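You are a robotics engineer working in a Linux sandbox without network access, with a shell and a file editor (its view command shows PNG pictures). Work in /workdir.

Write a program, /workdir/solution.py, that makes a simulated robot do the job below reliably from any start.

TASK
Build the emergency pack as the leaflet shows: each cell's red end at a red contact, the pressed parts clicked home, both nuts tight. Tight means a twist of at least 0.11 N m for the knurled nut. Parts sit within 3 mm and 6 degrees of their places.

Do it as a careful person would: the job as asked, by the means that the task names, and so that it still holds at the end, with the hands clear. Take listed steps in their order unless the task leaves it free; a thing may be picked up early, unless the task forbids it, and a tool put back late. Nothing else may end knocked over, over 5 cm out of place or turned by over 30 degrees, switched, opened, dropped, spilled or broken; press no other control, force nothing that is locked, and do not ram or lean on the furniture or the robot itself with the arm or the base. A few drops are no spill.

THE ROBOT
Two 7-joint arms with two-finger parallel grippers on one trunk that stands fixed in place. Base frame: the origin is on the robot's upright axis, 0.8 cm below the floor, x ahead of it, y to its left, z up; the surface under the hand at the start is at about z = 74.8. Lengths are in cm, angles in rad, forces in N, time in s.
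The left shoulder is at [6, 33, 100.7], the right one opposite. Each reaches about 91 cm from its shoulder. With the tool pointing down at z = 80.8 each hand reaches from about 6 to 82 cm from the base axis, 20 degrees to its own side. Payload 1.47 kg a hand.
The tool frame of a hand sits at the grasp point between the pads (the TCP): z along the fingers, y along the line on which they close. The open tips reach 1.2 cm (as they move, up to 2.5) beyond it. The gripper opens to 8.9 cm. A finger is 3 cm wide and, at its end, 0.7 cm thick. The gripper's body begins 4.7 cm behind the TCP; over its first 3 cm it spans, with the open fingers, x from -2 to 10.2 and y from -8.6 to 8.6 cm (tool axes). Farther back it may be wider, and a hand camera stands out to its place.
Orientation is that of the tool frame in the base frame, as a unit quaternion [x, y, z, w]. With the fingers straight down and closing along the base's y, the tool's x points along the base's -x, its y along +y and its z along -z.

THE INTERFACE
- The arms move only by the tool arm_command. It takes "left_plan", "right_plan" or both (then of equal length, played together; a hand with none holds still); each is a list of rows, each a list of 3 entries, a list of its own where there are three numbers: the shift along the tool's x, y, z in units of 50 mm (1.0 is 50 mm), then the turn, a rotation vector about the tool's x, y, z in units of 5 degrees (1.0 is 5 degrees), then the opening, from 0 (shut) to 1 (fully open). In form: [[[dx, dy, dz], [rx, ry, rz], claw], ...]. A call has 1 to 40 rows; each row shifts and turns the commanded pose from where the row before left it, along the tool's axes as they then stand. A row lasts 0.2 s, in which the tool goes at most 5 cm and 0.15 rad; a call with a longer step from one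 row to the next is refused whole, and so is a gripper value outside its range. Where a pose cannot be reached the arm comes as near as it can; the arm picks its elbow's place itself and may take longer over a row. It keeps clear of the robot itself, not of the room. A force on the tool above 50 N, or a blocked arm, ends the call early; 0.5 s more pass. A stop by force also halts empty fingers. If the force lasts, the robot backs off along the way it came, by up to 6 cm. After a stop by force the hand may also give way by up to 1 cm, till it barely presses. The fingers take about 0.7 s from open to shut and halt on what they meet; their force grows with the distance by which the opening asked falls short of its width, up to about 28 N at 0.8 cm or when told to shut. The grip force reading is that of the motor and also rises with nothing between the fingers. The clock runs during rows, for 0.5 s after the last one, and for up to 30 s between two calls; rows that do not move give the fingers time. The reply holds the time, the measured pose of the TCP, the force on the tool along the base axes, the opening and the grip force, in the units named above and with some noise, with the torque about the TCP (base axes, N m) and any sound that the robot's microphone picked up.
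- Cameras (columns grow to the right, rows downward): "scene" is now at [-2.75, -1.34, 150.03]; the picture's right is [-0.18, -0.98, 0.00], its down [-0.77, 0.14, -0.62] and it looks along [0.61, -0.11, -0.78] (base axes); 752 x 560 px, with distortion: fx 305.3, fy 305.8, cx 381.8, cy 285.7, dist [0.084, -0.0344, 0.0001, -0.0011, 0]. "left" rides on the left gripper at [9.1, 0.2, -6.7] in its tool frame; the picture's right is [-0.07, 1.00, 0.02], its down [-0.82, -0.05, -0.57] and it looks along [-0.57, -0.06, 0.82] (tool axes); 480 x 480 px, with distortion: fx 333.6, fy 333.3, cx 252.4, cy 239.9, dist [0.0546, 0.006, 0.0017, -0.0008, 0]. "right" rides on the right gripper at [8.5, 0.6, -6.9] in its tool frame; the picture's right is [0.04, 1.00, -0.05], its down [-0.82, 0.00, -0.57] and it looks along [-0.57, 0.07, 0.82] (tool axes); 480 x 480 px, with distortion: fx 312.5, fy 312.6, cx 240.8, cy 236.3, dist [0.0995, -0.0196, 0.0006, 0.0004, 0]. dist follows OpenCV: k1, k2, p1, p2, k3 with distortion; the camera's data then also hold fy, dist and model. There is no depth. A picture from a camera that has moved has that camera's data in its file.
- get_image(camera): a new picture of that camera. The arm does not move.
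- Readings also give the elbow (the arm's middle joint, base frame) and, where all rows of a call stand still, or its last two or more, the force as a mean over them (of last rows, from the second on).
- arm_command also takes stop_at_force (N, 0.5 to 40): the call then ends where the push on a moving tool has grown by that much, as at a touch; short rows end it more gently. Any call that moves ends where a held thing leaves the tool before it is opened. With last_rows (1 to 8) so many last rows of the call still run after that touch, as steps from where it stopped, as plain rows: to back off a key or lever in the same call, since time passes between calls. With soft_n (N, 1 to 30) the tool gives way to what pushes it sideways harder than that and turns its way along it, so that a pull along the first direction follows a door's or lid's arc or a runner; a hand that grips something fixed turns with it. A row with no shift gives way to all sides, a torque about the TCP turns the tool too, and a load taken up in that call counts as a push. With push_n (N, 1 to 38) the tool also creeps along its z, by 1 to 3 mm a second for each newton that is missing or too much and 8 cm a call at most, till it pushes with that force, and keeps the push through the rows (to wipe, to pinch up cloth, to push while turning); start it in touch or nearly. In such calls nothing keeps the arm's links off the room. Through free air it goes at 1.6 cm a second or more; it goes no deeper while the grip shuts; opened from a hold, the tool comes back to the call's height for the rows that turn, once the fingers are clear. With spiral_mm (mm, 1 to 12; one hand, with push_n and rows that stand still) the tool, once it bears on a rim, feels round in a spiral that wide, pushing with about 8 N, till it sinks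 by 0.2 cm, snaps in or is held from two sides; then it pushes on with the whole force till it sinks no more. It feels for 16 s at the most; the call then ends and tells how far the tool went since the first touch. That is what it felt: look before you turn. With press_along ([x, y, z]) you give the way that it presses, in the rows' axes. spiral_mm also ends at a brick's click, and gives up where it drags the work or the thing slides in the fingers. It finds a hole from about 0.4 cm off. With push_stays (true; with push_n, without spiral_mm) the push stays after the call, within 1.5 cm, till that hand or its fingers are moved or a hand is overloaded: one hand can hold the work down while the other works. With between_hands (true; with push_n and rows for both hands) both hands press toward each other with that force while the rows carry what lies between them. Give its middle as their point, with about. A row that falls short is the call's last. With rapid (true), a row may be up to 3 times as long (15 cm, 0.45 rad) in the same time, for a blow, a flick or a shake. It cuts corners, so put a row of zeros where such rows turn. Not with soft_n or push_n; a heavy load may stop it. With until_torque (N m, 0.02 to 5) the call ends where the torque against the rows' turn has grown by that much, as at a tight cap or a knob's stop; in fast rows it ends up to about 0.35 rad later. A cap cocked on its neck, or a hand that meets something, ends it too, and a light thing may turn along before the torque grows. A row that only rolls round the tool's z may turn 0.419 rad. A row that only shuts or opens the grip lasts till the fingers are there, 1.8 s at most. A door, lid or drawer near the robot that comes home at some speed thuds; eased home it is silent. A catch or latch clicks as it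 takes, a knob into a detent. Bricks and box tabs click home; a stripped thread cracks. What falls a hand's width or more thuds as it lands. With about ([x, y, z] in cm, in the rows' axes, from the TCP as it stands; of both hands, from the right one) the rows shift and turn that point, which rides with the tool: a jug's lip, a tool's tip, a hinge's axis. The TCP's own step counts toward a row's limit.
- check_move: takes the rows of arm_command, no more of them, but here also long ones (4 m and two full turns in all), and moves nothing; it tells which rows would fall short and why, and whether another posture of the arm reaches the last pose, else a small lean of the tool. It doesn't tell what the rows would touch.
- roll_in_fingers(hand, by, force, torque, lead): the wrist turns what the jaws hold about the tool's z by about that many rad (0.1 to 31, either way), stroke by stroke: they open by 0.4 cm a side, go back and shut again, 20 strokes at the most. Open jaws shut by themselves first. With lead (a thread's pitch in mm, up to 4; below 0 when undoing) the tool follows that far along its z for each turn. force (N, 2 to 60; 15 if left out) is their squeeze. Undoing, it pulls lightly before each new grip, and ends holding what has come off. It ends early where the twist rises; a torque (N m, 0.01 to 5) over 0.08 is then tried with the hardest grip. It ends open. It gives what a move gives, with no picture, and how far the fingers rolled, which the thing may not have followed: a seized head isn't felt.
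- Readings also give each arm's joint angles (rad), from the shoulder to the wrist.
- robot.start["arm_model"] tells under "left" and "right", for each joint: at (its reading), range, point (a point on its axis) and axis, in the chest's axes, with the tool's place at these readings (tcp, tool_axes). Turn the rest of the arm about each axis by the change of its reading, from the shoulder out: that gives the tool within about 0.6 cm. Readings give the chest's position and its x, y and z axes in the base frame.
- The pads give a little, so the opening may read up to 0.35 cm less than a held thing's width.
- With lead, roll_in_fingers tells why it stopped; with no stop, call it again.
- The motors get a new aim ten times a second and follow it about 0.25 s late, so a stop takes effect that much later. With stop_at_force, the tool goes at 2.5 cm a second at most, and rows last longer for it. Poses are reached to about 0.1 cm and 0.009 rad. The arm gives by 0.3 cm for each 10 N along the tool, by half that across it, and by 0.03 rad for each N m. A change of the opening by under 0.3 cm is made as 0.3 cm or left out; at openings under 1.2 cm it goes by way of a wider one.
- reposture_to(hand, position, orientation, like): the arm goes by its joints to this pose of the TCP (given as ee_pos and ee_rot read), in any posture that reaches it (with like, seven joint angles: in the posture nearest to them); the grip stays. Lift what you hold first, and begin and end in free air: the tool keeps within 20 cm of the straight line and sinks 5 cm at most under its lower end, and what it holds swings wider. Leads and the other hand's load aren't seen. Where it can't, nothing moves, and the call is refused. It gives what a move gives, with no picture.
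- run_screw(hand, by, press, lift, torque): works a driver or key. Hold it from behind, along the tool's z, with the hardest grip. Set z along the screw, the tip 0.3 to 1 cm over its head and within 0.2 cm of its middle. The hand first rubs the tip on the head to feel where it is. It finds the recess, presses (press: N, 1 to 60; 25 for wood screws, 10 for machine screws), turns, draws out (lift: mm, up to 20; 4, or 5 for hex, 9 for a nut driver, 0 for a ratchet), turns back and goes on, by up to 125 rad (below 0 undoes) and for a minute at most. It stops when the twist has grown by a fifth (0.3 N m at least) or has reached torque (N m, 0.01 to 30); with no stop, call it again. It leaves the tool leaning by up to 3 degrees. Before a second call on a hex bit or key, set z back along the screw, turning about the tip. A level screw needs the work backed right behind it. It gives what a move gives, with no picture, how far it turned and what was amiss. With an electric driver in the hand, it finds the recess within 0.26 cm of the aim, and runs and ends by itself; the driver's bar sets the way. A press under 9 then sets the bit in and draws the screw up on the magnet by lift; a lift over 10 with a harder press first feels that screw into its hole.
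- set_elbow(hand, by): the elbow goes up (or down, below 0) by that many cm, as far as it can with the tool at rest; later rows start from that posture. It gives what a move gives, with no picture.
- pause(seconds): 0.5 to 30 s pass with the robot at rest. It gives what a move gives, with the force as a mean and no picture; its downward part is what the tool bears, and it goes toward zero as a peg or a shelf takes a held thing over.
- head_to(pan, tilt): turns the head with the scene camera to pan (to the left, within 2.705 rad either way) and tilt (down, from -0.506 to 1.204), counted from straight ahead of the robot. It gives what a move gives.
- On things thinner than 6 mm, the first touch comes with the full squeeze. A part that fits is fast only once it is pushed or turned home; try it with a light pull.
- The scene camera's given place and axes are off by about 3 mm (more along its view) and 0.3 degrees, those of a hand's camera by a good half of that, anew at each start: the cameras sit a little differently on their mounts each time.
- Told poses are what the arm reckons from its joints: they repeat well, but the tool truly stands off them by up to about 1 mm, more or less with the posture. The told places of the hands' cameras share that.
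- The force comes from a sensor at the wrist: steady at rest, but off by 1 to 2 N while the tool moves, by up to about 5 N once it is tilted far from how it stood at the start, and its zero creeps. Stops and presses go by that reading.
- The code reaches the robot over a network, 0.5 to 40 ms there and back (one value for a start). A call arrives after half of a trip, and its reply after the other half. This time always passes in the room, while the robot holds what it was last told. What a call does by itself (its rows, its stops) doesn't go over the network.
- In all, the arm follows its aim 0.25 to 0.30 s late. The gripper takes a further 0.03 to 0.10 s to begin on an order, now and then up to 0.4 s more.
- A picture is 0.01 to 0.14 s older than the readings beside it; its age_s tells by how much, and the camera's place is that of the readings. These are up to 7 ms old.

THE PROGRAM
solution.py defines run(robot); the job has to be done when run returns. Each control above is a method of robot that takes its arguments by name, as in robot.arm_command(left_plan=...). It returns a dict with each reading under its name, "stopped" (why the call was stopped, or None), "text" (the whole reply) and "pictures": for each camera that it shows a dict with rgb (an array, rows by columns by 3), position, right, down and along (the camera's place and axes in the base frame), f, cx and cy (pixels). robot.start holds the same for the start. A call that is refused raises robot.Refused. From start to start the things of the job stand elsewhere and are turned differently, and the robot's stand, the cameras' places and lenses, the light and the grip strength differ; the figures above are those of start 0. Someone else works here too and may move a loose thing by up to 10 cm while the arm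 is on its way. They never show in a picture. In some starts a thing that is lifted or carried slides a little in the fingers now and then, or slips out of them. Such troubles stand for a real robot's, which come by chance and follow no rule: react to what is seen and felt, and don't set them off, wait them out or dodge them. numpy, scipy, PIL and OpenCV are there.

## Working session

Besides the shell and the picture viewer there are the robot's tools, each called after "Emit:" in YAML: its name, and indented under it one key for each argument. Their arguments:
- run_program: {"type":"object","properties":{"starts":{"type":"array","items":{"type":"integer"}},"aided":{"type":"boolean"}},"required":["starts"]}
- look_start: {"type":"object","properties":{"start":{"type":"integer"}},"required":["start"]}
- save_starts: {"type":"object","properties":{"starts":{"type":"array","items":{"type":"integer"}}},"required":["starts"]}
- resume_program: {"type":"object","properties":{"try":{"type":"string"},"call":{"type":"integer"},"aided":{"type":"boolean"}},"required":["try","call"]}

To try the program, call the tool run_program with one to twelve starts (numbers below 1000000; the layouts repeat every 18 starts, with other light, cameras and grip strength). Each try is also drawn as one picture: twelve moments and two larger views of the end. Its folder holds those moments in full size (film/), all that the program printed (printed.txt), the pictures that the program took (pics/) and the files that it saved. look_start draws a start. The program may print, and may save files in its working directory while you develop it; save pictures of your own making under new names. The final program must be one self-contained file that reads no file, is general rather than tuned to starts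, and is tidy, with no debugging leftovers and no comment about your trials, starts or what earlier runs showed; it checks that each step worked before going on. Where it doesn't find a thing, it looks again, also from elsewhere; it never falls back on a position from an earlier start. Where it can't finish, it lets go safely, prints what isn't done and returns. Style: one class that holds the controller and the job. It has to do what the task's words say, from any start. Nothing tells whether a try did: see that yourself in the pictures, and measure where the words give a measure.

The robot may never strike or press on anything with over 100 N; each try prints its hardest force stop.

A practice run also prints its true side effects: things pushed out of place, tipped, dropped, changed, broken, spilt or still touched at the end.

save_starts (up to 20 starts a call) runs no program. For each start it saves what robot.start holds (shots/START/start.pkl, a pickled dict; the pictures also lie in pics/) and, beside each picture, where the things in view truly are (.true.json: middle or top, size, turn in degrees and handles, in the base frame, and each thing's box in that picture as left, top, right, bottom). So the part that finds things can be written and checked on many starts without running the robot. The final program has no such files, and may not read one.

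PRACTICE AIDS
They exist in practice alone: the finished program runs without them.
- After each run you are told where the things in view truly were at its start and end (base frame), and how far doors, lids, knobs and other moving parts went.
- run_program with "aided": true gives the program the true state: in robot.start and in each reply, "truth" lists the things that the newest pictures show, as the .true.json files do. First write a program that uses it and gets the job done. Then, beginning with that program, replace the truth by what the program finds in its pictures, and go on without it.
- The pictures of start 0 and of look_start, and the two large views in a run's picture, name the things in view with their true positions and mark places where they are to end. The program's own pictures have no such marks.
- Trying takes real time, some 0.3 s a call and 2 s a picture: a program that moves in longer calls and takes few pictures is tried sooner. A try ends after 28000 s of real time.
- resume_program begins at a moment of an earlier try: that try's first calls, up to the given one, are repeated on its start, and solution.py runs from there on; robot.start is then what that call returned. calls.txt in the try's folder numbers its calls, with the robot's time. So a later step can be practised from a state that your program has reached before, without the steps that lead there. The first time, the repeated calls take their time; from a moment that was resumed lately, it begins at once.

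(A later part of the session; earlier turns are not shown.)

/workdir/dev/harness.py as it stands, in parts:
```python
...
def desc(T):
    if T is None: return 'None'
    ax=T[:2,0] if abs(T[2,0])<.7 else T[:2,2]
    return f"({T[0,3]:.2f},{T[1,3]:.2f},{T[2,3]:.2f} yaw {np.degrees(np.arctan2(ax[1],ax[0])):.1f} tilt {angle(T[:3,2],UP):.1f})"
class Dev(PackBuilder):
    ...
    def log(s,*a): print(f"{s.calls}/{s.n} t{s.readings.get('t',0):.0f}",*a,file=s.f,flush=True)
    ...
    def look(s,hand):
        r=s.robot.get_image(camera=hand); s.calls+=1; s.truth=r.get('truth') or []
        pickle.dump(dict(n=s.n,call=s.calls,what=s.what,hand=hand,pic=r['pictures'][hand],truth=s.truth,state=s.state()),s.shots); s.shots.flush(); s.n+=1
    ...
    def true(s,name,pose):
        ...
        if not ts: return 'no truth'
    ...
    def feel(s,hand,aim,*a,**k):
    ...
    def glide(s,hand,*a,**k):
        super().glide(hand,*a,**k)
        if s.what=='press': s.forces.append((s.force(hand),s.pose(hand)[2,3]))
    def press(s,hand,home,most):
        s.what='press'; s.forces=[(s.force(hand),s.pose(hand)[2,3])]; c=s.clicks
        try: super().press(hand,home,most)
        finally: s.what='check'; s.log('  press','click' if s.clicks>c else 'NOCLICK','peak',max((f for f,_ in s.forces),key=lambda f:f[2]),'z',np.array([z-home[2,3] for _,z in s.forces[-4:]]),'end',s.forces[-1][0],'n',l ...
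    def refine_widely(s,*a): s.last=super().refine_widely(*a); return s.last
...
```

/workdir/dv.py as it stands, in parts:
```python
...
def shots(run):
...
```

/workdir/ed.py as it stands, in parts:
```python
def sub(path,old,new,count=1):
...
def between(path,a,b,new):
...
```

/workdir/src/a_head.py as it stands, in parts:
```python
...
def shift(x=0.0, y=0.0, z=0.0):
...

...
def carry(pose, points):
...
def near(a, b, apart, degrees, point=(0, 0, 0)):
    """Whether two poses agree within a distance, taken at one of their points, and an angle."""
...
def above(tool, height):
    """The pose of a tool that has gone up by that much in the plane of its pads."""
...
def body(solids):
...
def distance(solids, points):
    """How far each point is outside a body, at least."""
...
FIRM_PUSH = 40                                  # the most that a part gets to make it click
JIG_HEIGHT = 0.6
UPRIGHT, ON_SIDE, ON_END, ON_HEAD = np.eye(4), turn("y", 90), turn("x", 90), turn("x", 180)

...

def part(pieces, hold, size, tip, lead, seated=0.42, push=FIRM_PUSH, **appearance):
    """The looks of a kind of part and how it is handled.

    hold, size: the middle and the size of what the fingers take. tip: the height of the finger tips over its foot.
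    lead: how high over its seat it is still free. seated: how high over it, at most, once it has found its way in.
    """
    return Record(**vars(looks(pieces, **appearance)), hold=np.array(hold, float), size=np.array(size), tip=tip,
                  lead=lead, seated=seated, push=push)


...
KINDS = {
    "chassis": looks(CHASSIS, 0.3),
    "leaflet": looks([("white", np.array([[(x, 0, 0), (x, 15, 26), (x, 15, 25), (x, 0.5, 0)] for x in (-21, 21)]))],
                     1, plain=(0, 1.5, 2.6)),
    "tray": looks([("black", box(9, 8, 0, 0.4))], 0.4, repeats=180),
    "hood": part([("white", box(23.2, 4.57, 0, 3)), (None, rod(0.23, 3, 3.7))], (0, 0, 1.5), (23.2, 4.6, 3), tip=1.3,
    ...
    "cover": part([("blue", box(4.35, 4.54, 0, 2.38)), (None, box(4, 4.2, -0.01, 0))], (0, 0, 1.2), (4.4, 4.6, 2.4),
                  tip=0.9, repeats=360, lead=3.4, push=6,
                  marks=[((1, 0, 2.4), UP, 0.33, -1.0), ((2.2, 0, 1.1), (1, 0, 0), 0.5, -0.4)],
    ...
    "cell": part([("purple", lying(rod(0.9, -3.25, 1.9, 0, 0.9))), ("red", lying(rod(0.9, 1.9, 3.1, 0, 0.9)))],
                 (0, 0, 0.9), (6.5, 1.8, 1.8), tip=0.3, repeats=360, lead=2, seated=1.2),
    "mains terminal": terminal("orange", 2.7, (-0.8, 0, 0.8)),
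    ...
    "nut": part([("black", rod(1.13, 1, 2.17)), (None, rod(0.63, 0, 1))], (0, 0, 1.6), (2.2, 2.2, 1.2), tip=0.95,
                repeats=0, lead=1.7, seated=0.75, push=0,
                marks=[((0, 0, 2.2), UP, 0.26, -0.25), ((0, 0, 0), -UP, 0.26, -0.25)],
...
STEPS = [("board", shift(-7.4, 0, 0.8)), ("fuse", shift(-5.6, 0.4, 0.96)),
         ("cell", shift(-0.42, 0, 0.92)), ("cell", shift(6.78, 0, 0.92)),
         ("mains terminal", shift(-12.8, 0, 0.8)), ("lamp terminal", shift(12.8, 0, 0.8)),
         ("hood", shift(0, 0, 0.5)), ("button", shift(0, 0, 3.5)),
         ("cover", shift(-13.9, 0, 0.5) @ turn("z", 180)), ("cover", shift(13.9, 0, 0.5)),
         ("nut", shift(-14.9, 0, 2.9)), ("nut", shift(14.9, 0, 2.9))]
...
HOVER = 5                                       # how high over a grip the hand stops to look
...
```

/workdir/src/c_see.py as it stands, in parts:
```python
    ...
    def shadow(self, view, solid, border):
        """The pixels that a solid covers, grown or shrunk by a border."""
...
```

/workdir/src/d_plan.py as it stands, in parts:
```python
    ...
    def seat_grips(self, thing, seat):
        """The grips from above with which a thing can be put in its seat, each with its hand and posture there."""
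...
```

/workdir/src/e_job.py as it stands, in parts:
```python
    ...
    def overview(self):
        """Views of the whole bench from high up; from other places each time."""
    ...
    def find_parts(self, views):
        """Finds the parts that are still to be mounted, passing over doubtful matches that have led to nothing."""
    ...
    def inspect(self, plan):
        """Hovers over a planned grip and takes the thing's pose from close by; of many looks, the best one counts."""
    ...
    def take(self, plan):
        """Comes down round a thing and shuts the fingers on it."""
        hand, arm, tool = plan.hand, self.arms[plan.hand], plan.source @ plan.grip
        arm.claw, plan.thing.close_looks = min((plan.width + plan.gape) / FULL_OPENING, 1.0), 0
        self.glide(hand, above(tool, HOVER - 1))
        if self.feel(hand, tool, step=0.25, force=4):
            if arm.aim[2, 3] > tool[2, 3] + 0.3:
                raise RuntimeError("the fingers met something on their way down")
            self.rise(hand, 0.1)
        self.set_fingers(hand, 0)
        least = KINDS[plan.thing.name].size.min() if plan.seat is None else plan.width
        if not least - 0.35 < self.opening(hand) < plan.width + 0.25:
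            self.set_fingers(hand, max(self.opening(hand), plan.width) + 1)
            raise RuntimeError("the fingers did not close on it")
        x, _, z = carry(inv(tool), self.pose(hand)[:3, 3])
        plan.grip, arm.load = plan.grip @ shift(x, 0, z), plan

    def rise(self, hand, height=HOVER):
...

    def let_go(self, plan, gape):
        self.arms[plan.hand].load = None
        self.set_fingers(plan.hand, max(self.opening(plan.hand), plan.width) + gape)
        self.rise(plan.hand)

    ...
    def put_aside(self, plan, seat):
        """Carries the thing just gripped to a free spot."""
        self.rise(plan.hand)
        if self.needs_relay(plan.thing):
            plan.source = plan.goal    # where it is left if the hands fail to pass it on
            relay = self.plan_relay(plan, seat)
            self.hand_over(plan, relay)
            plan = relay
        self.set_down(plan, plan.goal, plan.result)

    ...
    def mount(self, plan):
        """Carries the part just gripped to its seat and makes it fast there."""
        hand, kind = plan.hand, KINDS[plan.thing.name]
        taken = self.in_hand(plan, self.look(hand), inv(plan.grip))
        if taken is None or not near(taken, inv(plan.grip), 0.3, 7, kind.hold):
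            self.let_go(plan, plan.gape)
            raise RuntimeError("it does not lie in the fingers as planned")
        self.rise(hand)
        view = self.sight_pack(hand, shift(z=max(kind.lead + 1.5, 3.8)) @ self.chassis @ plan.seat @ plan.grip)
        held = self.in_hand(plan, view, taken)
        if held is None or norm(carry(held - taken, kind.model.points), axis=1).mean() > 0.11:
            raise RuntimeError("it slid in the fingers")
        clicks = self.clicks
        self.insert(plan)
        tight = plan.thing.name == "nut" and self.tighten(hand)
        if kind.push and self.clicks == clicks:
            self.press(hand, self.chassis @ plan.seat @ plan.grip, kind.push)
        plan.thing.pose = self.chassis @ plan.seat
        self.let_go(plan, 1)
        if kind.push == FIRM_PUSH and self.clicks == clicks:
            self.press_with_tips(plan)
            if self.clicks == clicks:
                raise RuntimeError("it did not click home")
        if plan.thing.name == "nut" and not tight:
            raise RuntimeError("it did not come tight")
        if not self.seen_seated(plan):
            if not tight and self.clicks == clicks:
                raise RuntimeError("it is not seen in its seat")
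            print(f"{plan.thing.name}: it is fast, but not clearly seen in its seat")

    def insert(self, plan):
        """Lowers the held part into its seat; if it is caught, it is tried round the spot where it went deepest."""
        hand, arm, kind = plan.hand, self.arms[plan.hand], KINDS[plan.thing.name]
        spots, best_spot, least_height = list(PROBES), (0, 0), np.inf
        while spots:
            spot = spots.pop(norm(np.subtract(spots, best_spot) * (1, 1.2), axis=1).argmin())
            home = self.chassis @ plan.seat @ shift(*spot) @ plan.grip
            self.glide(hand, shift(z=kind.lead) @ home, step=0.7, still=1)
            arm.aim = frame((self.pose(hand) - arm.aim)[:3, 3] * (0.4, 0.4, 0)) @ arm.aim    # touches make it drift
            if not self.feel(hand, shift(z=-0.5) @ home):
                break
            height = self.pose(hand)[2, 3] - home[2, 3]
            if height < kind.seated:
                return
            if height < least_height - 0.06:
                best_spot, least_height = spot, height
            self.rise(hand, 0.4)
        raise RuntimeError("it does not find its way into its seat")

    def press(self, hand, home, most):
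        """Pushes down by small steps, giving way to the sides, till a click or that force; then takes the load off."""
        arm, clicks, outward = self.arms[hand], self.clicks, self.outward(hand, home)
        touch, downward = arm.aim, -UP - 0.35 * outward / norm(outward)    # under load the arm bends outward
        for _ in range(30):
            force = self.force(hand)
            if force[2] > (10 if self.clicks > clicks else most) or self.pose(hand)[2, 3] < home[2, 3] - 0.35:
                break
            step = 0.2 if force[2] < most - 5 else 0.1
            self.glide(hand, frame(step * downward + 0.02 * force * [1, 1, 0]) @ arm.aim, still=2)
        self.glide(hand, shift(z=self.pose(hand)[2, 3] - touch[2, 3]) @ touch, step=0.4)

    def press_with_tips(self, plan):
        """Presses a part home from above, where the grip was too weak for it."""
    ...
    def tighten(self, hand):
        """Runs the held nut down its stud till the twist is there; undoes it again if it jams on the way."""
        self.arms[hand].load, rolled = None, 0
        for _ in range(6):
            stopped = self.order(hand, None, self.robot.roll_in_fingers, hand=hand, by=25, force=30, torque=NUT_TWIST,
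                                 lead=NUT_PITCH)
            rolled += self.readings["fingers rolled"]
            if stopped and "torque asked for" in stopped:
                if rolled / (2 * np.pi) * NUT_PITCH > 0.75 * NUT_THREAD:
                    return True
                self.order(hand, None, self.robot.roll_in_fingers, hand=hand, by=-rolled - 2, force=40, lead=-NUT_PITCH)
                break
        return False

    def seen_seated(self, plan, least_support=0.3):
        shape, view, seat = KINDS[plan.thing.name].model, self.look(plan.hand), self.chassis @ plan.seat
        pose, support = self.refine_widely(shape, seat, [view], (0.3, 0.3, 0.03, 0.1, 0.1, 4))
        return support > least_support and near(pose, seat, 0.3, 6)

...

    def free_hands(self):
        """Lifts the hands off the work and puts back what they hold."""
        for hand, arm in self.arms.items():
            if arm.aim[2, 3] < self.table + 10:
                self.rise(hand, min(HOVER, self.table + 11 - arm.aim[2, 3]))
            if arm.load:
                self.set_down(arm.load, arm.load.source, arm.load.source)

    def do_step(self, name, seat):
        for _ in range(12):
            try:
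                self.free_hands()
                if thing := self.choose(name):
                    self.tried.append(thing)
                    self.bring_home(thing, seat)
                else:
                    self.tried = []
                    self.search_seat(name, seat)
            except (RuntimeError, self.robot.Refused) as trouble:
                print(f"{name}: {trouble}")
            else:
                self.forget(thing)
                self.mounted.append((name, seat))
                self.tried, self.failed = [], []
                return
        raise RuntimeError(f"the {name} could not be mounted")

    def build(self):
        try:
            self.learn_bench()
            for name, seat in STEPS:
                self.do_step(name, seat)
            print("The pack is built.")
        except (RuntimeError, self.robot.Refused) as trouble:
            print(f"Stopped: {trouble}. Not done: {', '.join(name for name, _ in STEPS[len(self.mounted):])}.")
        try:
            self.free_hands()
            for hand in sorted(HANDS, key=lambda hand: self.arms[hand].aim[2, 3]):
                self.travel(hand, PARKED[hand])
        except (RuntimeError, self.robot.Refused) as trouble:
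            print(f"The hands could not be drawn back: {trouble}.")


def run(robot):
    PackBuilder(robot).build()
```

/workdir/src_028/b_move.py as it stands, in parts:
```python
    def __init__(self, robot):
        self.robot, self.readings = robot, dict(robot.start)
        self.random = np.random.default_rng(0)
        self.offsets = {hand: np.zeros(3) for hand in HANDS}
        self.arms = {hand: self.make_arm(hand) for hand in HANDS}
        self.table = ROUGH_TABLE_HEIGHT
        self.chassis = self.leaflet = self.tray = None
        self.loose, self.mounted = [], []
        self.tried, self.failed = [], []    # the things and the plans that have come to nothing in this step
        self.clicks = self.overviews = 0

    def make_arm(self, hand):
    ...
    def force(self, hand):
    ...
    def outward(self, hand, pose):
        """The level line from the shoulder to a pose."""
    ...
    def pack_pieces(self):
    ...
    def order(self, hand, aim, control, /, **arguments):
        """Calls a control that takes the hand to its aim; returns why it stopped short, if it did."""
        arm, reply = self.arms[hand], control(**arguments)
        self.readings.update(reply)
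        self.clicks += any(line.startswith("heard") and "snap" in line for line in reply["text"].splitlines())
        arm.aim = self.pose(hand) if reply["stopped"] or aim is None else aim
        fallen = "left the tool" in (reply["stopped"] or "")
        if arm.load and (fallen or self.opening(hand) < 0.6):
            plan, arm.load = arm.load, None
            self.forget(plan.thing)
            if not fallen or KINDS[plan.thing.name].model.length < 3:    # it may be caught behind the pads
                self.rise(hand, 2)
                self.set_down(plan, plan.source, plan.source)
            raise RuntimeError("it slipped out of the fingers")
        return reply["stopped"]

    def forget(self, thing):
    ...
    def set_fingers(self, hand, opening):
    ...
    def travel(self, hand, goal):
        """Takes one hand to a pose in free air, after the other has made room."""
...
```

```bash
cd /workdir && sed -n 232,316p src/c_see.py; cat dv.py; cat ed.py; cat sm.py; ls runs
```

```text
            covered = hidden(kind.model.body, np.add([middle], 0.5 * np.array(normal)), eye)[0]
            weight *= view.free[self.pixels(view, rings)].all() and not covered
            shades = self.sample(view.image, self.project(view, rings))
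            inner, outer = np.log((shades.min(2) if contrast > 0 else shades.max(2)) + 10)
            gain += weight * (2 * ramp(inner.mean() - np.median(outer), 0, contrast) - 1)
            total += weight
        return gain / total

    def guesses(self, kind, rest, views, area, heights):
        """The likeliest poses in one way of resting, from among those wherever a kind's main colour shows."""
        (colour, solid), margin, (origin, ranges) = kind.model.pieces[0], kind.model.margin.max(), area
        grid = np.stack(np.meshgrid(*(np.arange(*span, 1.4 * margin) for span in ranges), heights), -1).reshape(-1, 3)
        grid = carry(origin, grid) + UP * (carry(rest, kind.plain)[2] - lowest(kind.model, rest) - origin[2, 3])
        shade, seen = np.zeros((2, len(grid)))
        for view in views:
            at = self.pixels(view, grid)
            shade += view.colours[(*at, COLOURS.index(colour))] * view.free[at]
            seen += view.free[at]
        shade /= 100 * (seen + 0.1)
        places = grid[[k for k in np.argsort(-shade)[:400] if shade[k] > 0.3] or [0]]
        span = np.radians(kind.repeats if abs(rest[2, 2]) > 0.5 else 360)
        yaws = np.linspace(0, span, int(span * np.ptp(solid, axis=(0, 1)).max() / 3 / margin) + 1, endpoint=False)
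        poses = spun(np.repeat(places, len(yaws), 0), np.tile(yaws, len(places))) @ rest @ frame(-kind.plain)
        scores = self.outline_scores(kind.model, poses, views, 2)
        return self.best_few(kind, poses, scores, 24 if rest is UPRIGHT else 8, 0.3)

    @staticmethod
    def alike(kind, pose, others, apart, degrees):
        """Which of the other poses show the same as this one, within a distance and an angle."""
        middle = kind.model.middle
        same = norm(others[..., :3, :3] @ middle + others[..., :3, 3] - carry(pose, middle), axis=-1) < apart
        heading = others[..., :3, 0] @ pose[:3, 0]
        heading = {0: 1, 180: abs(heading), 360: heading}[kind.repeats]
        return same & (np.minimum(heading, others[..., :3, 2] @ pose[:3, 2]) > np.cos(np.radians(degrees)))

    def best_few(self, kind, poses, scores, count, within):
        chosen, scores, least = [], scores.copy(), scores.max() - within
        while len(chosen) < count and scores.max() > least:
            chosen.append(scores.argmax())
            scores[self.alike(kind, poses[chosen[-1]], poses, 2.2 * kind.model.margin.max(), 35)] = -9
        return poses[chosen]

    def home_in(self, kind, views, area, heights, freedom, rounds):
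        """The few poses that match a kind's outline best, after shaking the likeliest guesses by less and less.

        freedom: how much they are shaken along and about x, y and z.
        """
        shape, tries = kind.model, 50
        poses = np.concatenate([self.guesses(kind, rest, views, area, heights) for rest in kind.rests])
        middle, length, margin = shape.middle, shape.length, shape.margin.max()
        for spread in np.geomspace(0.6 * margin, 0.04, rounds + int(4 * margin)):
            noise = self.random.normal(size=(len(poses) * tries, 6)) * spread * freedom
            noise[::tries] = 0
            trials = np.repeat(poses, tries, 0) @ frame(middle)
            trials[:, :3, 3] += noise[:, :3]
            trials[:, :3, :3] = Rotation.from_rotvec(noise[:, 3:] * 3 / length).as_matrix() @ trials[:, :3, :3]
            trials = trials @ frame(-middle)
            scores = self.outline_scores(shape, trials, views, 0.08 + 2 * spread).reshape(-1, tries)
            poses, scores = trials[np.arange(len(poses)) * tries + scores.argmax(1)], scores.max(1)
        return self.best_few(kind, poses, scores, 8, 0.2)

    def find(self, name, views, area, height, doubt=0.005, belief=None):
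        """The best match of a kind on a surface of that height. The area is a level frame with x and y ranges."""
        poses = self.home_in(KINDS[name], views, area, [height], (1, 1, doubt, 0, 0, 1), 4)
        return self.settle(name, poses, views, height, doubt, belief)

    def settle(self, name, poses, views, height, doubt, belief):
        """The best match among these poses and those that look like them, also lying a little higher."""
        kind, shape = KINDS[name], KINDS[name].model
        eye = min((view.camera[:3, 3] for view in views), key=lambda eye: norm(eye - poses[0][:3, 3]))

        def match(pose, raised=0.0):
            sight = carry(pose, shape.middle) - eye
            pose = frame(sight * (height + raised - lowest(shape, pose)) / sight[2] * (doubt < 1)) @ pose
            thing = self.judge(name, *self.refine(shape, pose, views, (1, 1, doubt, 0.05, 0.05, 10)), views)
            believed = belief is not None and self.alike(kind, belief.pose, thing.pose, 5, 30)
            thing.raised, thing.merit = raised, thing.merit + 0.05 * believed - 0.03 * (raised > 0)
            return thing

        thing = max(map(match, poses), key=lambda thing: max(thing.merit, thing.score))
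        for _ in range(2):
            thing = self.best([thing, *(match(thing.pose, raised) for raised in (0, 0.25, 0.5, 0.8, 1.1, 1.5))])
            others = self.lookalikes(kind, thing.pose)
            scores = self.outline_scores(shape, others, views, 0.3)
            others = [*others[scores > scores.max() - 0.3],
import pickle,sys,time,glob,json,numpy as np
exec(''.join(open(f).read() for f in sorted(glob.glob('/workdir/src/[a-z]_*.py'))))
from mont import mont
np.set_printoptions(suppress=True,precision=2,linewidth=170)
TN={'chassis':'pack chassis','board':'charger board','fuse':'plug-in fuse','cell':'battery cell','hood':'long hood','button':'test button','cover':'end cover','nut':'knurled nut'}
NT={v:k for k,v in TN.items()}
def builder(s): return PackBuilder(Record(start=pickle.load(open(f'/workdir/shots/{s}/start.pkl','rb'))))
def desc(T):
    ax=T[:2,0] if abs(T[2,0])<.7 else T[:2,2]
    return f"({T[0,3]:.2f},{T[1,3]:.2f},{T[2,3]:.2f} yaw {np.degrees(np.arctan2(ax[1],ax[0])):.1f} tilt {angle(T[:3,2],UP):.0f})"
def overlay(b,V,items,sc=2,crop=None):
    im=cv2.resize((255*(V.image[:,:,::-1]/255)**0.75).astype(np.uint8),None,fx=sc,fy=sc,interpolation=cv2.INTER_CUBIC)
    for shape,pose in items:
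        eye=carry(inv(pose),V.camera[:3,3]); a,c=(((eye-shape.points)*n).sum(1)>0 for n in shape.normals)
        i=np.flatnonzero(((a!=c)|(a&shape.sharp))&V.free[b.pixels(V,carry(pose,shape.points))]); i=i[~hidden(shape.body,shape.points[i],eye)]
        for u in b.project(V,carry(pose,shape.points[i])): cv2.circle(im,tuple(np.round(((u+.5)*sc-.5)*16).astype(int)),12,(0,255,255),-1,cv2.LINE_AA,4)
    if crop:
        u=b.project(V,carry(items[0][1],items[0][0].points.mean(0)))*sc; im=cv2.getRectSubPix(im,(crop,crop),(float(int(u[0])),float(int(u[1]))))
    return im
_cache={}
def shots(run):
    if run not in _cache:
        _cache.clear(); out=[]; f=open(f'/workdir/runs/{run}/shots.pkls','rb')
        try:
            while True: out.append(pickle.load(f))
        except (EOFError,pickle.UnpicklingError): pass
        _cache[run]=out
    return _cache[run]
def revive(x):
    b=PackBuilder.__new__(PackBuilder); vars(b).update(pickle.loads(pickle.dumps(x['state']))); b.random=np.random.default_rng(0); b.overviews=1; b.failed=[]; b.tried=[]; b.offsets=getattr(b,'offsets',{h:np.zeros(3) for h in HANDS})
    for t in b.loose: t.close_looks=0
    return b
def getview(x): return revive(x).make_view(x['hand'],x['pic'])
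def show(run,idx,cols=4,sc=1,name='a',crop=(0,480,0,480)):
    ims=[]
    for i in idx:
        x=shots(run)[i]; im=(255*(x['pic']['rgb'][crop[0]:crop[1],crop[2]:crop[3],::-1]/255)**.8).astype(np.uint8).copy(); cv2.putText(im,f"{i} {x['what']}",(3,12),0,0.4,(0,255,255),1); ims.append(im)
    mont(ims,cols,f'/workdir/v/{name}.png',sc)
def sub(path,old,new,count=1):
    p='/workdir/src/'+path if '/' not in path else path
    s=open(p).read(); assert s.count(old)>=1,('missing',old[:60]); assert count==0 or s.count(old)==count,('many',old[:60]); open(p,'w').write(s.replace(old,new))
def between(path,a,b,new):
    p='/workdir/src/'+path if '/' not in path else path
    s=open(p).read(); i=s.index(a); j=s.index(b,i+1) if b else len(s); open(p,'w').write(s[:i]+new+s[j:])
# compact summary of dev logs
import sys,re,glob
for f in sorted(sum([glob.glob(f'/workdir/runs/{a}*/log.txt') if '_' not in a else [f'/workdir/runs/{a}/log.txt'] for a in sys.argv[1:]],[])):
    out=[]; odd=[]
    for l in open(f):
        l=re.sub(r' +',' ',l.strip().replace('np.float64','')).replace('[ ','['); m=re.match(r'(\d+/\d+) t\d+ (\S+) ?(.*)',l)
        if not m: continue
        n,k,r=m.groups(); nums=lambda s:[float(x) for x in re.findall(r'-?\d+\.?\d*',s)]
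        if k=='inspect':
            out.append('i'); e=re.search(r'err \[(.*?)\]',r); sc=nums(r.split(' sc ')[1])[0]
            if sc<.7 or (e and max(map(abs,nums(e[1])))>.22): odd.append(l)
        elif k=='take': out.append(r[0].upper()+('' if 'mount' in r else '(%d,%d)'%(abs((nums(r)[0]+45)%90-45),nums(r)[1])))
        elif k=='insert': out.append(':'+r[:3]+(str(len(nums(r))) if len(nums(r))!=1 else ''))
        elif k=='press' and not out[-1].startswith(':cov'): out.append(('+' if r.startswith('click') else '-')+'%d'%nums(r)[2])
        elif k=='seat': out.append(' ')
        elif k=='held':
            v=nums(r)
            if max(map(abs,v[:3]))>(.15 if 'first' in r else .04) or v[6]<.4: odd.append(l[:95])
        elif k=='TROUBLE': out.append('!'); odd+=[l]*('on purpose' not in l and 'slipped' not in l)
        elif k=='DROP': odd.append(l); out.append('D')
        elif k=='end': out.append(l)
        elif k=='parts':
            if r.count('[')!=12 and not out: odd.append(l)
            out.append('S ')
        elif k=='table':
            if len(nums(r))>1 and abs(nums(r)[0]-nums(r)[1])>.09: odd.append(l)
        elif (k=='OFF' and max(map(abs,nums(r)[:3]))>.3) or (k=='elbow' and nums(r)[7]>47) or (k=='|' and not re.match(r'(heard: snap( \[|,? snap)|fingers rolled)',r)) or 'crack' in r: odd.append(l)
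    print(f.split('/')[-2],''.join(out))
    for l in odd[:14]: print('     ',l[:210])
002_start1
003_start1
005_start1
006_start1
007_start0
007_start1
007_start10
007_start11
007_start2
007_start3
007_start4
007_start5
007_start6
007_start7
007_start8
007_start9
008_start5
009_start7
010_start7
011_start25
011_start7
012_start25
013_start25
014_start7
015_start7
016_start1
016_start11
016_start12
016_start2
017_start36
017_start39
017_start40
017_start41
017_start42
017_start44
017_start45
017_start46
017_start47
017_start49
017_start50
017_start51
018_start40
019_start40
020_start19
020_start20
020_start21
020_start23
020_start25
020_start30
020_start34
020_start35
020_start39
020_start40
020_start41
020_start51
021_start0
021_start10
021_start11
021_start13
021_start14
021_start15
021_start16
021_start2
021_start4
021_start6
021_start8
021_start9
022_start15
023_start52
023_start53
023_start54
023_start55
023_start56
023_start57
023_start58
023_start59
023_start60
023_start61
023_start62
023_start63
024_start64
024_start65
024_start66
024_start67
024_start68
024_start69
024_start70
024_start71
024_start72
024_start73
024_start74
024_start75
025_start76
025_start77
025_start78
025_start79
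025_start80
025_start81
025_start82
025_start83
025_start84
025_start85
025_start86
025_start87
027_start15
027_start9
028_start0
028_start1
028_start10
028_start12
028_start13
028_start3
028_start4
028_start5
028_start6
028_start8
029_start0
030_start0
031_start0
032_start0
032_start1
032_start12
032_start13
032_start3
032_start44
032_start5
032_start6
```

```bash
cd /workdir && ls runs/032*; for d in runs/032*/*/; do echo == $d; grep -hE "SEATDROP|TROUBLE|^[a-z].*: |end " $d/log.txt 2>/dev/null | cut -c1-150 | head -14; done 2>&1 | head -130
```

```text
runs/032_start0:
calls.txt
film
film.png
log.txt
pics
printed.txt
shots.pkls
solution.py
world1.pkl
world10.pkl
world11.pkl
world12.pkl
world2.pkl
world3.pkl
world4.pkl
world5.pkl
world6.pkl
world7.pkl
world8.pkl
world9.pkl

runs/032_start1:
calls.txt
film
film.png
log.txt
pics
printed.txt
shots.pkls
solution.py
world1.pkl
world10.pkl
world11.pkl
world12.pkl
world13.pkl
world2.pkl
world3.pkl
world4.pkl
world5.pkl
world6.pkl
world7.pkl
world8.pkl
world9.pkl

runs/032_start12:
calls.txt
film
film.png
log.txt
pics
printed.txt
shots.pkls
solution.py
world1.pkl
world2.pkl
world3.pkl
world4.pkl
world5.pkl
world6.pkl

runs/032_start13:
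calls.txt
film
film.png
log.txt
pics
printed.txt
shots.pkls
solution.py
world1.pkl
world10.pkl
world2.pkl
world3.pkl
world4.pkl
world6.pkl
world7.pkl
world8.pkl
world9.pkl

runs/032_start3:
calls.txt
film
film.png
log.txt
pics
printed.txt
shots.pkls
solution.py
world1.pkl
world2.pkl
world3.pkl
world4.pkl
world5.pkl

runs/032_start44:
calls.txt
film
film.png
log.txt
pics
printed.txt
shots.pkls
solution.py
world1.pkl
world2.pkl
world3.pkl
world4.pkl
world5.pkl
world6.pkl
world7.pkl
world8.pkl

runs/032_start5:
calls.txt
film
film.png
log.txt
pics
printed.txt
shots.pkls
solution.py
world1.pkl
world10.pkl
world11.pkl
world12.pkl
world13.pkl
world14.pkl
world15.pkl
world16.pkl
world17.pkl
world18.pkl
world19.pkl
world2.pkl
world20.pkl
world21.pkl
world22.pkl
world24.pkl
world25.pkl
world26.pkl
world27.pkl
world28.pkl
world29.pkl
world3.pkl
world4.pkl
world5.pkl
world6.pkl
world7.pkl
world8.pkl
world9.pkl

runs/032_start6:
calls.txt
film
film.png
log.txt
pics
printed.txt
shots.pkls
solution.py
world1.pkl
world10.pkl
world11.pkl
world2.pkl
world3.pkl
world4.pkl
world5.pkl
world6.pkl
world7.pkl
world9.pkl
== runs/032_start0/film/
== runs/032_start0/pics/
== runs/032_start1/film/
== runs/032_start1/pics/
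== runs/032_start12/film/
== runs/032_start12/pics/
== runs/032_start13/film/
== runs/032_start13/pics/
== runs/032_start3/film/
== runs/032_start3/pics/
== runs/032_start44/film/
== runs/032_start44/pics/
== runs/032_start5/film/
== runs/032_start5/pics/
== runs/032_start6/film/
== runs/032_start6/pics/
```

```bash
cd /workdir && for s in 5 44; do echo == $s; grep -hE "SEATDROP|TROUBLE|^[a-z].*: |end " runs/032_start$s/log.txt | cut -c1-150 | head -50; done; cat runs/032_start0/printed.txt | head -20; df -h /workdir | tail -1
```

```text
== 5
65/16 t117 SEATDROP board [(array([ 0.1 , -0.08,  0.88]), 0)]
65/16 t117 TROUBLE board d
board: d
126/29 t232   press click peak [-0.4  0.8 24. ] z [ 0.03  0.02 -0.06 -0.03] end [-0.7  0.7  2.8] n 13
188/40 t323 SEATDROP fuse [(array([-0.04, -0.03,  0.82]), 0)]
188/40 t323 TROUBLE fuse d
fuse: d
269/55 t459   press click peak [-0.1  0.4 24. ] z [ 0.07  0.02 -0.16 -0.14] end [-0.2  0.7  0.9] n 14
295/62 t492 SEATDROP cell [(array([ 0.  , -0.  ,  1.45]), 6), (array([-26.47,  -0.43,  -0.75]), 0)]
295/62 t492 TROUBLE cell d
cell: d
344/74 t575 TROUBLE cell it is not where it was seen
cell: it is not where it was seen
377/82 t634 TROUBLE cell it is not where it was seen
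cell: it is not where it was seen
451/95 t756   press click peak [-1.  -0.1 12.3] z [ 0.    0.    0.   -0.01] end [-0.4  0.5  1.4] n 10
504/104 t837 SEATDROP cell [(array([-7.22, -0.08,  0.86]), 18), (array([ 0.01, -0.  ,  1.46]), 5)]
504/104 t837 TROUBLE cell d
cell: d
578/117 t952   press click peak [-0.8 -0.2 13.2] z [ 0.   -0.01 -0.01 -0.01] end [0.5 0.4 1.4] n 10
607/124 t988 SEATDROP mains terminal [(array([0.05, 0.02, 0.78]), 0)]
607/124 t988 TROUBLE mains terminal d
mains terminal: d
663/134 t1076   press click peak [ 0.6 -0.2 29. ] z [ 0.05  0.04 -0.02 -0.01] end [-0.6 -0.3  1. ] n 15
711/143 t1145 SEATDROP lamp terminal [(array([-0.03, -0.07,  0.78]), 0)]
711/143 t1145 TROUBLE lamp terminal d
lamp terminal: d
761/153 t1224   press click peak [-0.3 -0.5 16.2] z [ 0.07  0.06 -0.03 -0.02] end [-0.4  0.1  1.7] n 8
786/158 t1259 TROUBLE hood dropped on purpose
hood: dropped on purpose
858/172 t1413 TROUBLE hood dropped on purpose
hood: dropped on purpose
930/186 t1554 SEATDROP hood [(array([-0.02, -0.03,  1.87]), 0)]
930/186 t1554 TROUBLE hood d
hood: d
981/198 t1704 TROUBLE hood it is not where it was seen
hood: it is not where it was seen
1049/209 t1858   press click peak [-0.2 -0.1 23.3] z [-0.02 -0.03 -0.1  -0.08] end [-2.4 -1.3  2.8] n 12
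1104/218 t1943 SEATDROP button [(array([-0.01, -0.03,  0.68]), 0)]
1104/218 t1943 TROUBLE button d
button: d
1183/231 t2060   press click peak [ 1.   0.3 31. ] z [-0.26 -0.27 -0.34 -0.33] end [-1.6 -1.7  3.9] n 18
1216/238 t2102 SEATDROP cover [(array([0.03, 0.01, 1.18]), 0), (array([-52.66,  -2.43,   0.08]), 0)]
1216/238 t2102 TROUBLE cover d
cover: d
1292/249 t2224   press NOCLICK peak [ 0.5 -0.6  6.7] z [-0.3 -0.3 -0.3 -0.3] end [ 0.  -0.4  0.8] n 6
1322/256 t2264 SEATDROP cover [(array([-27.76,  -0.14,   1.18]), 0), (array([ 0.04, -0.04,  1.18]), 0)]
1322/256 t2264 TROUBLE cover d
cover: d
1356/264 t2311 TROUBLE cover it is not where it was seen
== 44
70/16 t124 SEATDROP board [(array([ 0.05, -0.08,  0.83]), 0)]
70/16 t124 TROUBLE board d
board: d
139/29 t246   press click peak [ 0.9  0.1 21.2] z [ 0.04  0.03 -0.05 -0.03] end [0.2 0.  1.2] n 12
204/40 t338 SEATDROP fuse [(array([ 0.12, -0.03,  0.78]), 0)]
204/40 t338 TROUBLE fuse d
fuse: d
230/46 t372 TROUBLE fuse no hand can take it where it lies
fuse: no hand can take it where it lies
254/52 t430 TROUBLE fuse no hand can take it where it lies
fuse: no hand can take it where it lies
343/69 t600   press click peak [ 0.2  0.  20.8] z [ 0.11  0.1  -0.02  0.01] end [ 0.4 -0.6  1.2] n 12
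395/78 t677 SEATDROP cell [(array([-28.68,  -0.68,  -0.67]), 0), (array([0.11, 0.04, 1.43]), 1)]
395/78 t677 TROUBLE cell d
cell: d
425/86 t727 TROUBLE cell it is not where it was seen
cell: it is not where it was seen
470/97 t802 TROUBLE cell the chassis is not seen where it was
cell: the chassis is not seen where it was
510/104 t859 TROUBLE cell the chassis is not seen where it was
cell: the chassis is not seen where it was
542/109 t910 TROUBLE cell the chassis is not seen where it was
cell: the chassis is not seen where it was
567/114 t947 TROUBLE cell the chassis is not seen where it was
cell: the chassis is not seen where it was
588/117 t982 TROUBLE cell it slipped out of the fingers
cell: it slipped out of the fingers
634/128 t1055 TROUBLE cell the chassis is not seen where it was
cell: the chassis is not seen where it was
695/139 t1149 TROUBLE cell the chassis is not seen where it was
cell: the chassis is not seen where it was
755/150 t1243 TROUBLE cell the chassis is not seen where it was
cell: the chassis is not seen where it was
782/155 t1280 TROUBLE cell the chassis is not seen where it was
cell: the chassis is not seen where it was
815/160 t1326 TROUBLE cell the chassis is not seen where it was
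cell: the chassis is not seen where it was
829/160 t1351 end 2 real 1957
2
/dev/vda        252G   12G   70G  15% /
```

```bash
cd /workdir && cp -r src src_032 && cat > /tmp/e1.py <<'EOF'
import sys; sys.path.insert(0,'/workdir')
from ed import *
sub('a_head.py','''def part(pieces, hold, size, tip, lead, seated=0.42, push=FIRM_PUSH, **appearance):''','''def part(pieces, hold, size, tip, lead, seated=0.42, proud=0.1, push=FIRM_PUSH, **appearance):''')
sub('a_head.py','''once it has found its way in.
''','''once it has found its way in.
    proud: how high over it when it stands in there by its own weight.
''')
sub('a_head.py','lead=lead, seated=seated, push=push)','lead=lead, seated=seated, proud=proud, push=push)')
sub('a_head.py','lead=3.4, push=6,','lead=3.4, proud=0, push=6,')
sub('a_head.py','lead=2, seated=1.2),','lead=2, seated=1.2, proud=0.55),')
sub('a_head.py','seated=0.75, push=0,','seated=0.75, proud=0.42, push=0,')
sub('a_head.py','''JIG_HEIGHT = 0.6
''','''HEAVIEST = 1.5                                  # more than any part weighs and less than the chassis does
JIG_HEIGHT = 0.6
''')
sub('b_move.py','''        self.clicks = self.overviews = 0
''','''        self.clicked, self.overviews = False, 0
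''')
sub('b_move.py','self.clicks += any(','self.clicked |= any(')
sub('e_job.py','''        self.glide(hand, above(tool, HOVER - 1))
        if self.feel''','''        self.glide(hand, above(tool, HOVER - 1), still=2)
        plan.tare = self.force(hand)[2]
        if self.feel''')
sub('e_job.py','''    def let_go(self, plan, gape):''','''    def lift(self, plan):
        """Lifts the thing just gripped, after a first short pull has shown that it comes away freely."""
        hand, start = plan.hand, self.arms[plan.hand].aim
        self.glide(hand, above(start, 0.3), still=2)
        if plan.tare - self.force(hand)[2] > HEAVIEST:
            self.glide(hand, start)
            self.let_go(plan, plan.gape)
            self.forget(plan.thing)
            raise RuntimeError("it is stuck where it lies")
        self.rise(hand, HOVER - 0.3)

    def let_go(self, plan, gape):''')
sub('e_job.py','''free spot."""
        self.rise(plan.hand)
''','''free spot."""
        self.lift(plan)
''')
sub('e_job.py','''as planned")
        self.rise(hand)
''','''as planned")
        self.lift(plan)
''')
between('e_job.py','''        clicks = self.clicks
        self.insert(plan)''','''    def insert(''','''        self.clicked = False
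        self.insert(plan)
        self.fasten(plan)

    def fasten(self, plan):
        """Presses or screws home the part that is held in its seat, lets it go and checks it."""
        hand, name, kind = plan.hand, plan.thing.name, KINDS[plan.thing.name]
        self.arms[hand].load = None
        self.forget(plan.thing)
        try:
            tight = name == "nut" and self.tighten(hand)
            if kind.push and not self.clicked:
                self.press(hand, self.chassis @ plan.seat @ plan.grip, kind.push)
        finally:
            self.let_go(plan, 1)
        if kind.push == FIRM_PUSH and not self.clicked:
            self.press_with_tips(plan)
            if not self.clicked:
                raise RuntimeError("it did not click home")
        if name == "nut" and not tight:
            raise RuntimeError("it did not come tight")
        if self.seen_at(plan, self.chassis @ plan.seat) is None:
            if not tight and not self.clicked:
                raise RuntimeError("it is not seen in its seat")
            print(f"{name}: it is fast, but not clearly seen in its seat")
        self.mounted.append((name, plan.seat))

''')
sub('e_job.py','''        arm, clicks, outward = self.arms[hand], self.clicks, self.outward(hand, home)''','''        arm, outward = self.arms[hand], self.outward(hand, home)''')
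sub('e_job.py','(10 if self.clicks > clicks else most)','(10 if self.clicked else most)')
sub('e_job.py','''        self.arms[hand].load, rolled = None, 0
''','''        rolled = 0
''')
between('e_job.py','    def seen_seated(','    def free_hands(','''    def seen_at(self, plan, expected, least_score=0.0):
        """The pose of a part on the pack, or None unless its edges and its colour show near the expected one."""
        shape, view = KINDS[plan.thing.name].model, self.look(plan.hand)
        pose, support = self.refine_widely(shape, expected, [view], (0.3, 0.3, 0.03, 0.1, 0.1, 4))
        inside = view.colours[self.shadow(view, carry(pose, shape.pieces[0][1]), -1) & view.free]
        fill = inside[:, np.unique(shape.channel[shape.few])].max(1).sum() / (100 * len(inside) + 1)
        return pose if support > 0.3 and (support + fill) / 2 > least_score and near(pose, expected, 0.3, 6) else None

    # ------------------------------------------------------------------------------------------------------- the job

    def part_missing(self):
        return len(self.loose) + len(self.mounted) < len(STEPS)

    def choose(self, name):
        """The loose part for a step; of two alike, one that fell on the pack, else the left one, as the seats go."""
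        if self.part_missing():
            self.find_parts(self.overview())
        things = [thing for thing in self.loose if thing.name == name]
        if not things:
            self.tried = []
            raise RuntimeError("it is not to be seen on the bench")
        pack = body([carry(self.chassis, solid) for _, solid in self.pack_pieces()])
        return max(things, key=lambda thing: (distance(pack, thing.pose[None, :3, 3])[0] < 1, thing.pose[1, 3]))

    def bring_home(self, name, seat):
        """Looks at a loose part and moves it, as often as it takes to have it in its seat."""
        thing = self.choose(name)
        self.tried.append(thing)
        plan = self.plan(thing, seat)
        try:
            for _ in range(10):
                self.inspect(plan)
                plan = self.plan(thing, seat)
                if near(self.arms[plan.hand].aim, above(plan.source @ plan.grip, HOVER), 1.6, 16):
                    self.take(plan)
                    if plan.seat is not None:
                        return self.mount(plan)
                    self.put_aside(plan, seat)
                    plan = self.plan(thing, seat)
            raise RuntimeError("it does not come to lie so that it can be mounted")
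        except RuntimeError:
            self.failed.append(plan)
            raise

    def search_seat(self, name, seat):
        """Looks for a missing part in its seat; if it stands there, it is made fast without being lifted."""
        kind = KINDS[name]
        thing = Record(name=name, pose=self.chassis @ seat @ shift(z=kind.proud))
        grips = list(self.seat_grips(thing, seat))
        if not grips or not self.part_missing():
            return
        hand, grip, _ = grips[self.random.integers(len(grips))]
        plan = Record(thing=thing, hand=hand, grip=grip, width=kind.size[1], gape=1, seat=seat)
        self.set_fingers(hand, plan.width + plan.gape)
        self.travel(hand, above(thing.pose @ grip, HOVER + 3))
        plan.source = self.seen_at(plan, thing.pose, 0.7)
        if plan.source is not None:
            self.take(plan)
            self.feel(hand, shift(z=-0.5) @ self.arms[hand].aim)
            self.fasten(plan)

''')
between('e_job.py','    def do_step(','    def build(','''    def do_step(self, name, seat):
        self.tried, self.failed, self.clicked = [], [], False
        done = len(self.mounted)
        for attempt in 12 * (self.bring_home, self.search_seat):
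            try:
                self.free_hands()
                attempt(name, seat)
            except (RuntimeError, self.robot.Refused) as trouble:
                print(f"{name}: {trouble}")
            if len(self.mounted) > done:
                return
        raise RuntimeError(f"the {name} could not be mounted")

''')
H='/workdir/dev/harness.py'
sub(H,"; c=s.clicks\n","\n"); sub(H,"s.clicks>c","s.clicked")
between(H,"    def seen_seated(","def run(robot)",'''    def seen_at(s,plan,T,*a):
        s.what=('insitu ' if a else 'check ')+plan.thing.name; r=super().seen_at(plan,T,*a)
        s.log(' insitu' if a else ' seat',plan.thing.name,r is not None,desc(inv(T)@s.last[0]),'sup %.2f'%s.last[1],s.true(plan.thing.name,T)); return r
    def lift(s,plan):
        s.lifting=plan; super().lift(plan)
    def bring_home(s,name,seat):
        try: super().bring_home(name,seat)
        except RuntimeError as e: s.log('TROUBLE',name,e); raise
    def search_seat(s,name,seat):
        try: super().search_seat(name,seat)
        except RuntimeError as e: s.log('TROUBLE',name,'in seat',e); raise
''')
sub(H,"""        if s.what=='press': s.forces""","""        if getattr(s,'lifting',None): s.log('  weight',s.lifting.thing.name,'%.1f'%(s.lifting.tare-s.force(hand)[2])); s.lifting=None
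        if s.what=='press': s.forces""")
EOF
python3 /tmp/e1.py && grep -n "clicks\|seen_seated" src/*.py dev/{harness,hood,seat,drop}.py; ./mk.sh harness hood seat; awk 'length>120{print FILENAME": "FNR}' src/*.py
cat > /tmp/w.py <<'EOF'
import sys; sys.path.insert(0,'/workdir')
from dv import *
for run in ('032_start44','032_start3'):
    for x in shots(run)[:125]:
        if x['what'].startswith(('seat cell','inspect cell','take')) and len(x['state']['mounted'])==2: print(run,x['n'],x['what'],x['hand'],x['state']['readings'][x['hand']+'_wrist_force'])
EOF
OMP_NUM_THREADS=1 python3 /tmp/w.py | head -40
```

```text
src/a_head.py:4:its seat and pressed till it clicks; the nuts are run down to a set twist. A part that lies on its side or out of
1649 solution.py
032_start44 70 inspect cell left [0.3, -0.7, -0.2]
032_start44 71 inspect cell left [0.2, -0.7, 0.1]
032_start44 72 inspect cell right [0.1, -0.2, -0.2]
032_start44 73 inspect cell right [0.2, 0.0, -0.4]
032_start44 74 take right [0.0, -0.1, -0.3]
032_start44 75 seat cell right [-0.1, 0.0, -1.1]
032_start44 76 seat cell right [-0.1, 0.1, -1.1]
032_start44 84 inspect cell left [-0.6, -0.7, 0.0]
032_start44 85 inspect cell left [-0.5, -0.8, 0.4]
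032_start44 92 inspect cell right [-0.2, -0.2, -1.0]
032_start44 93 inspect cell right [0.1, 0.0, -0.8]
032_start44 94 take right [-0.3, -0.3, -0.8]
032_start44 95 seat cell right [-0.1, 0.1, -2.3]
032_start44 96 seat cell right [-0.1, -0.1, -2.5]
032_start44 97 inspect cell right [-0.3, -0.2, -0.7]
032_start44 98 inspect cell right [-0.2, 0.0, -1.0]
032_start44 99 inspect cell right [0.0, -0.4, -0.7]
032_start44 100 inspect cell right [-0.3, -0.1, -0.8]
032_start44 101 take right [-0.3, -0.4, -0.8]
032_start44 102 seat cell right [-0.2, 0.2, -2.3]
032_start44 103 seat cell right [-0.2, -0.4, -2.9]
032_start44 104 inspect cell left [-0.1, -0.5, 0.2]
032_start44 105 inspect cell left [-0.2, -0.5, 0.1]
032_start44 106 take left [0.2, -0.3, 0.4]
032_start44 107 seat cell left [-0.1, -0.5, -0.2]
032_start44 108 seat cell left [-0.3, -0.7, -0.5]
032_start44 109 inspect cell left [0.1, -0.5, 0.3]
032_start44 110 inspect cell left [0.1, -0.6, 0.3]
032_start44 111 take left [-0.1, -0.6, 0.0]
032_start44 112 seat cell left [0.0, -0.6, -0.2]
032_start44 113 seat cell left [0.0, -0.4, -0.3]
032_start44 114 inspect cell left [0.0, -0.5, 0.2]
032_start44 115 inspect cell left [0.1, -0.6, 0.5]
032_start44 116 take left [0.6, -0.7, 0.5]
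032_start44 123 inspect cell left [0.0, -0.7, 0.3]
032_start44 124 inspect cell left [0.0, -0.6, 0.3]
032_start3 56 inspect cell left [-0.1, 0.0, -0.4]
032_start3 57 inspect cell left [-0.1, 0.0, -0.4]
032_start3 58 inspect cell left [-0.1, -0.2, -0.2]
032_start3 59 inspect cell left [0.1, -0.1, -0.4]
```

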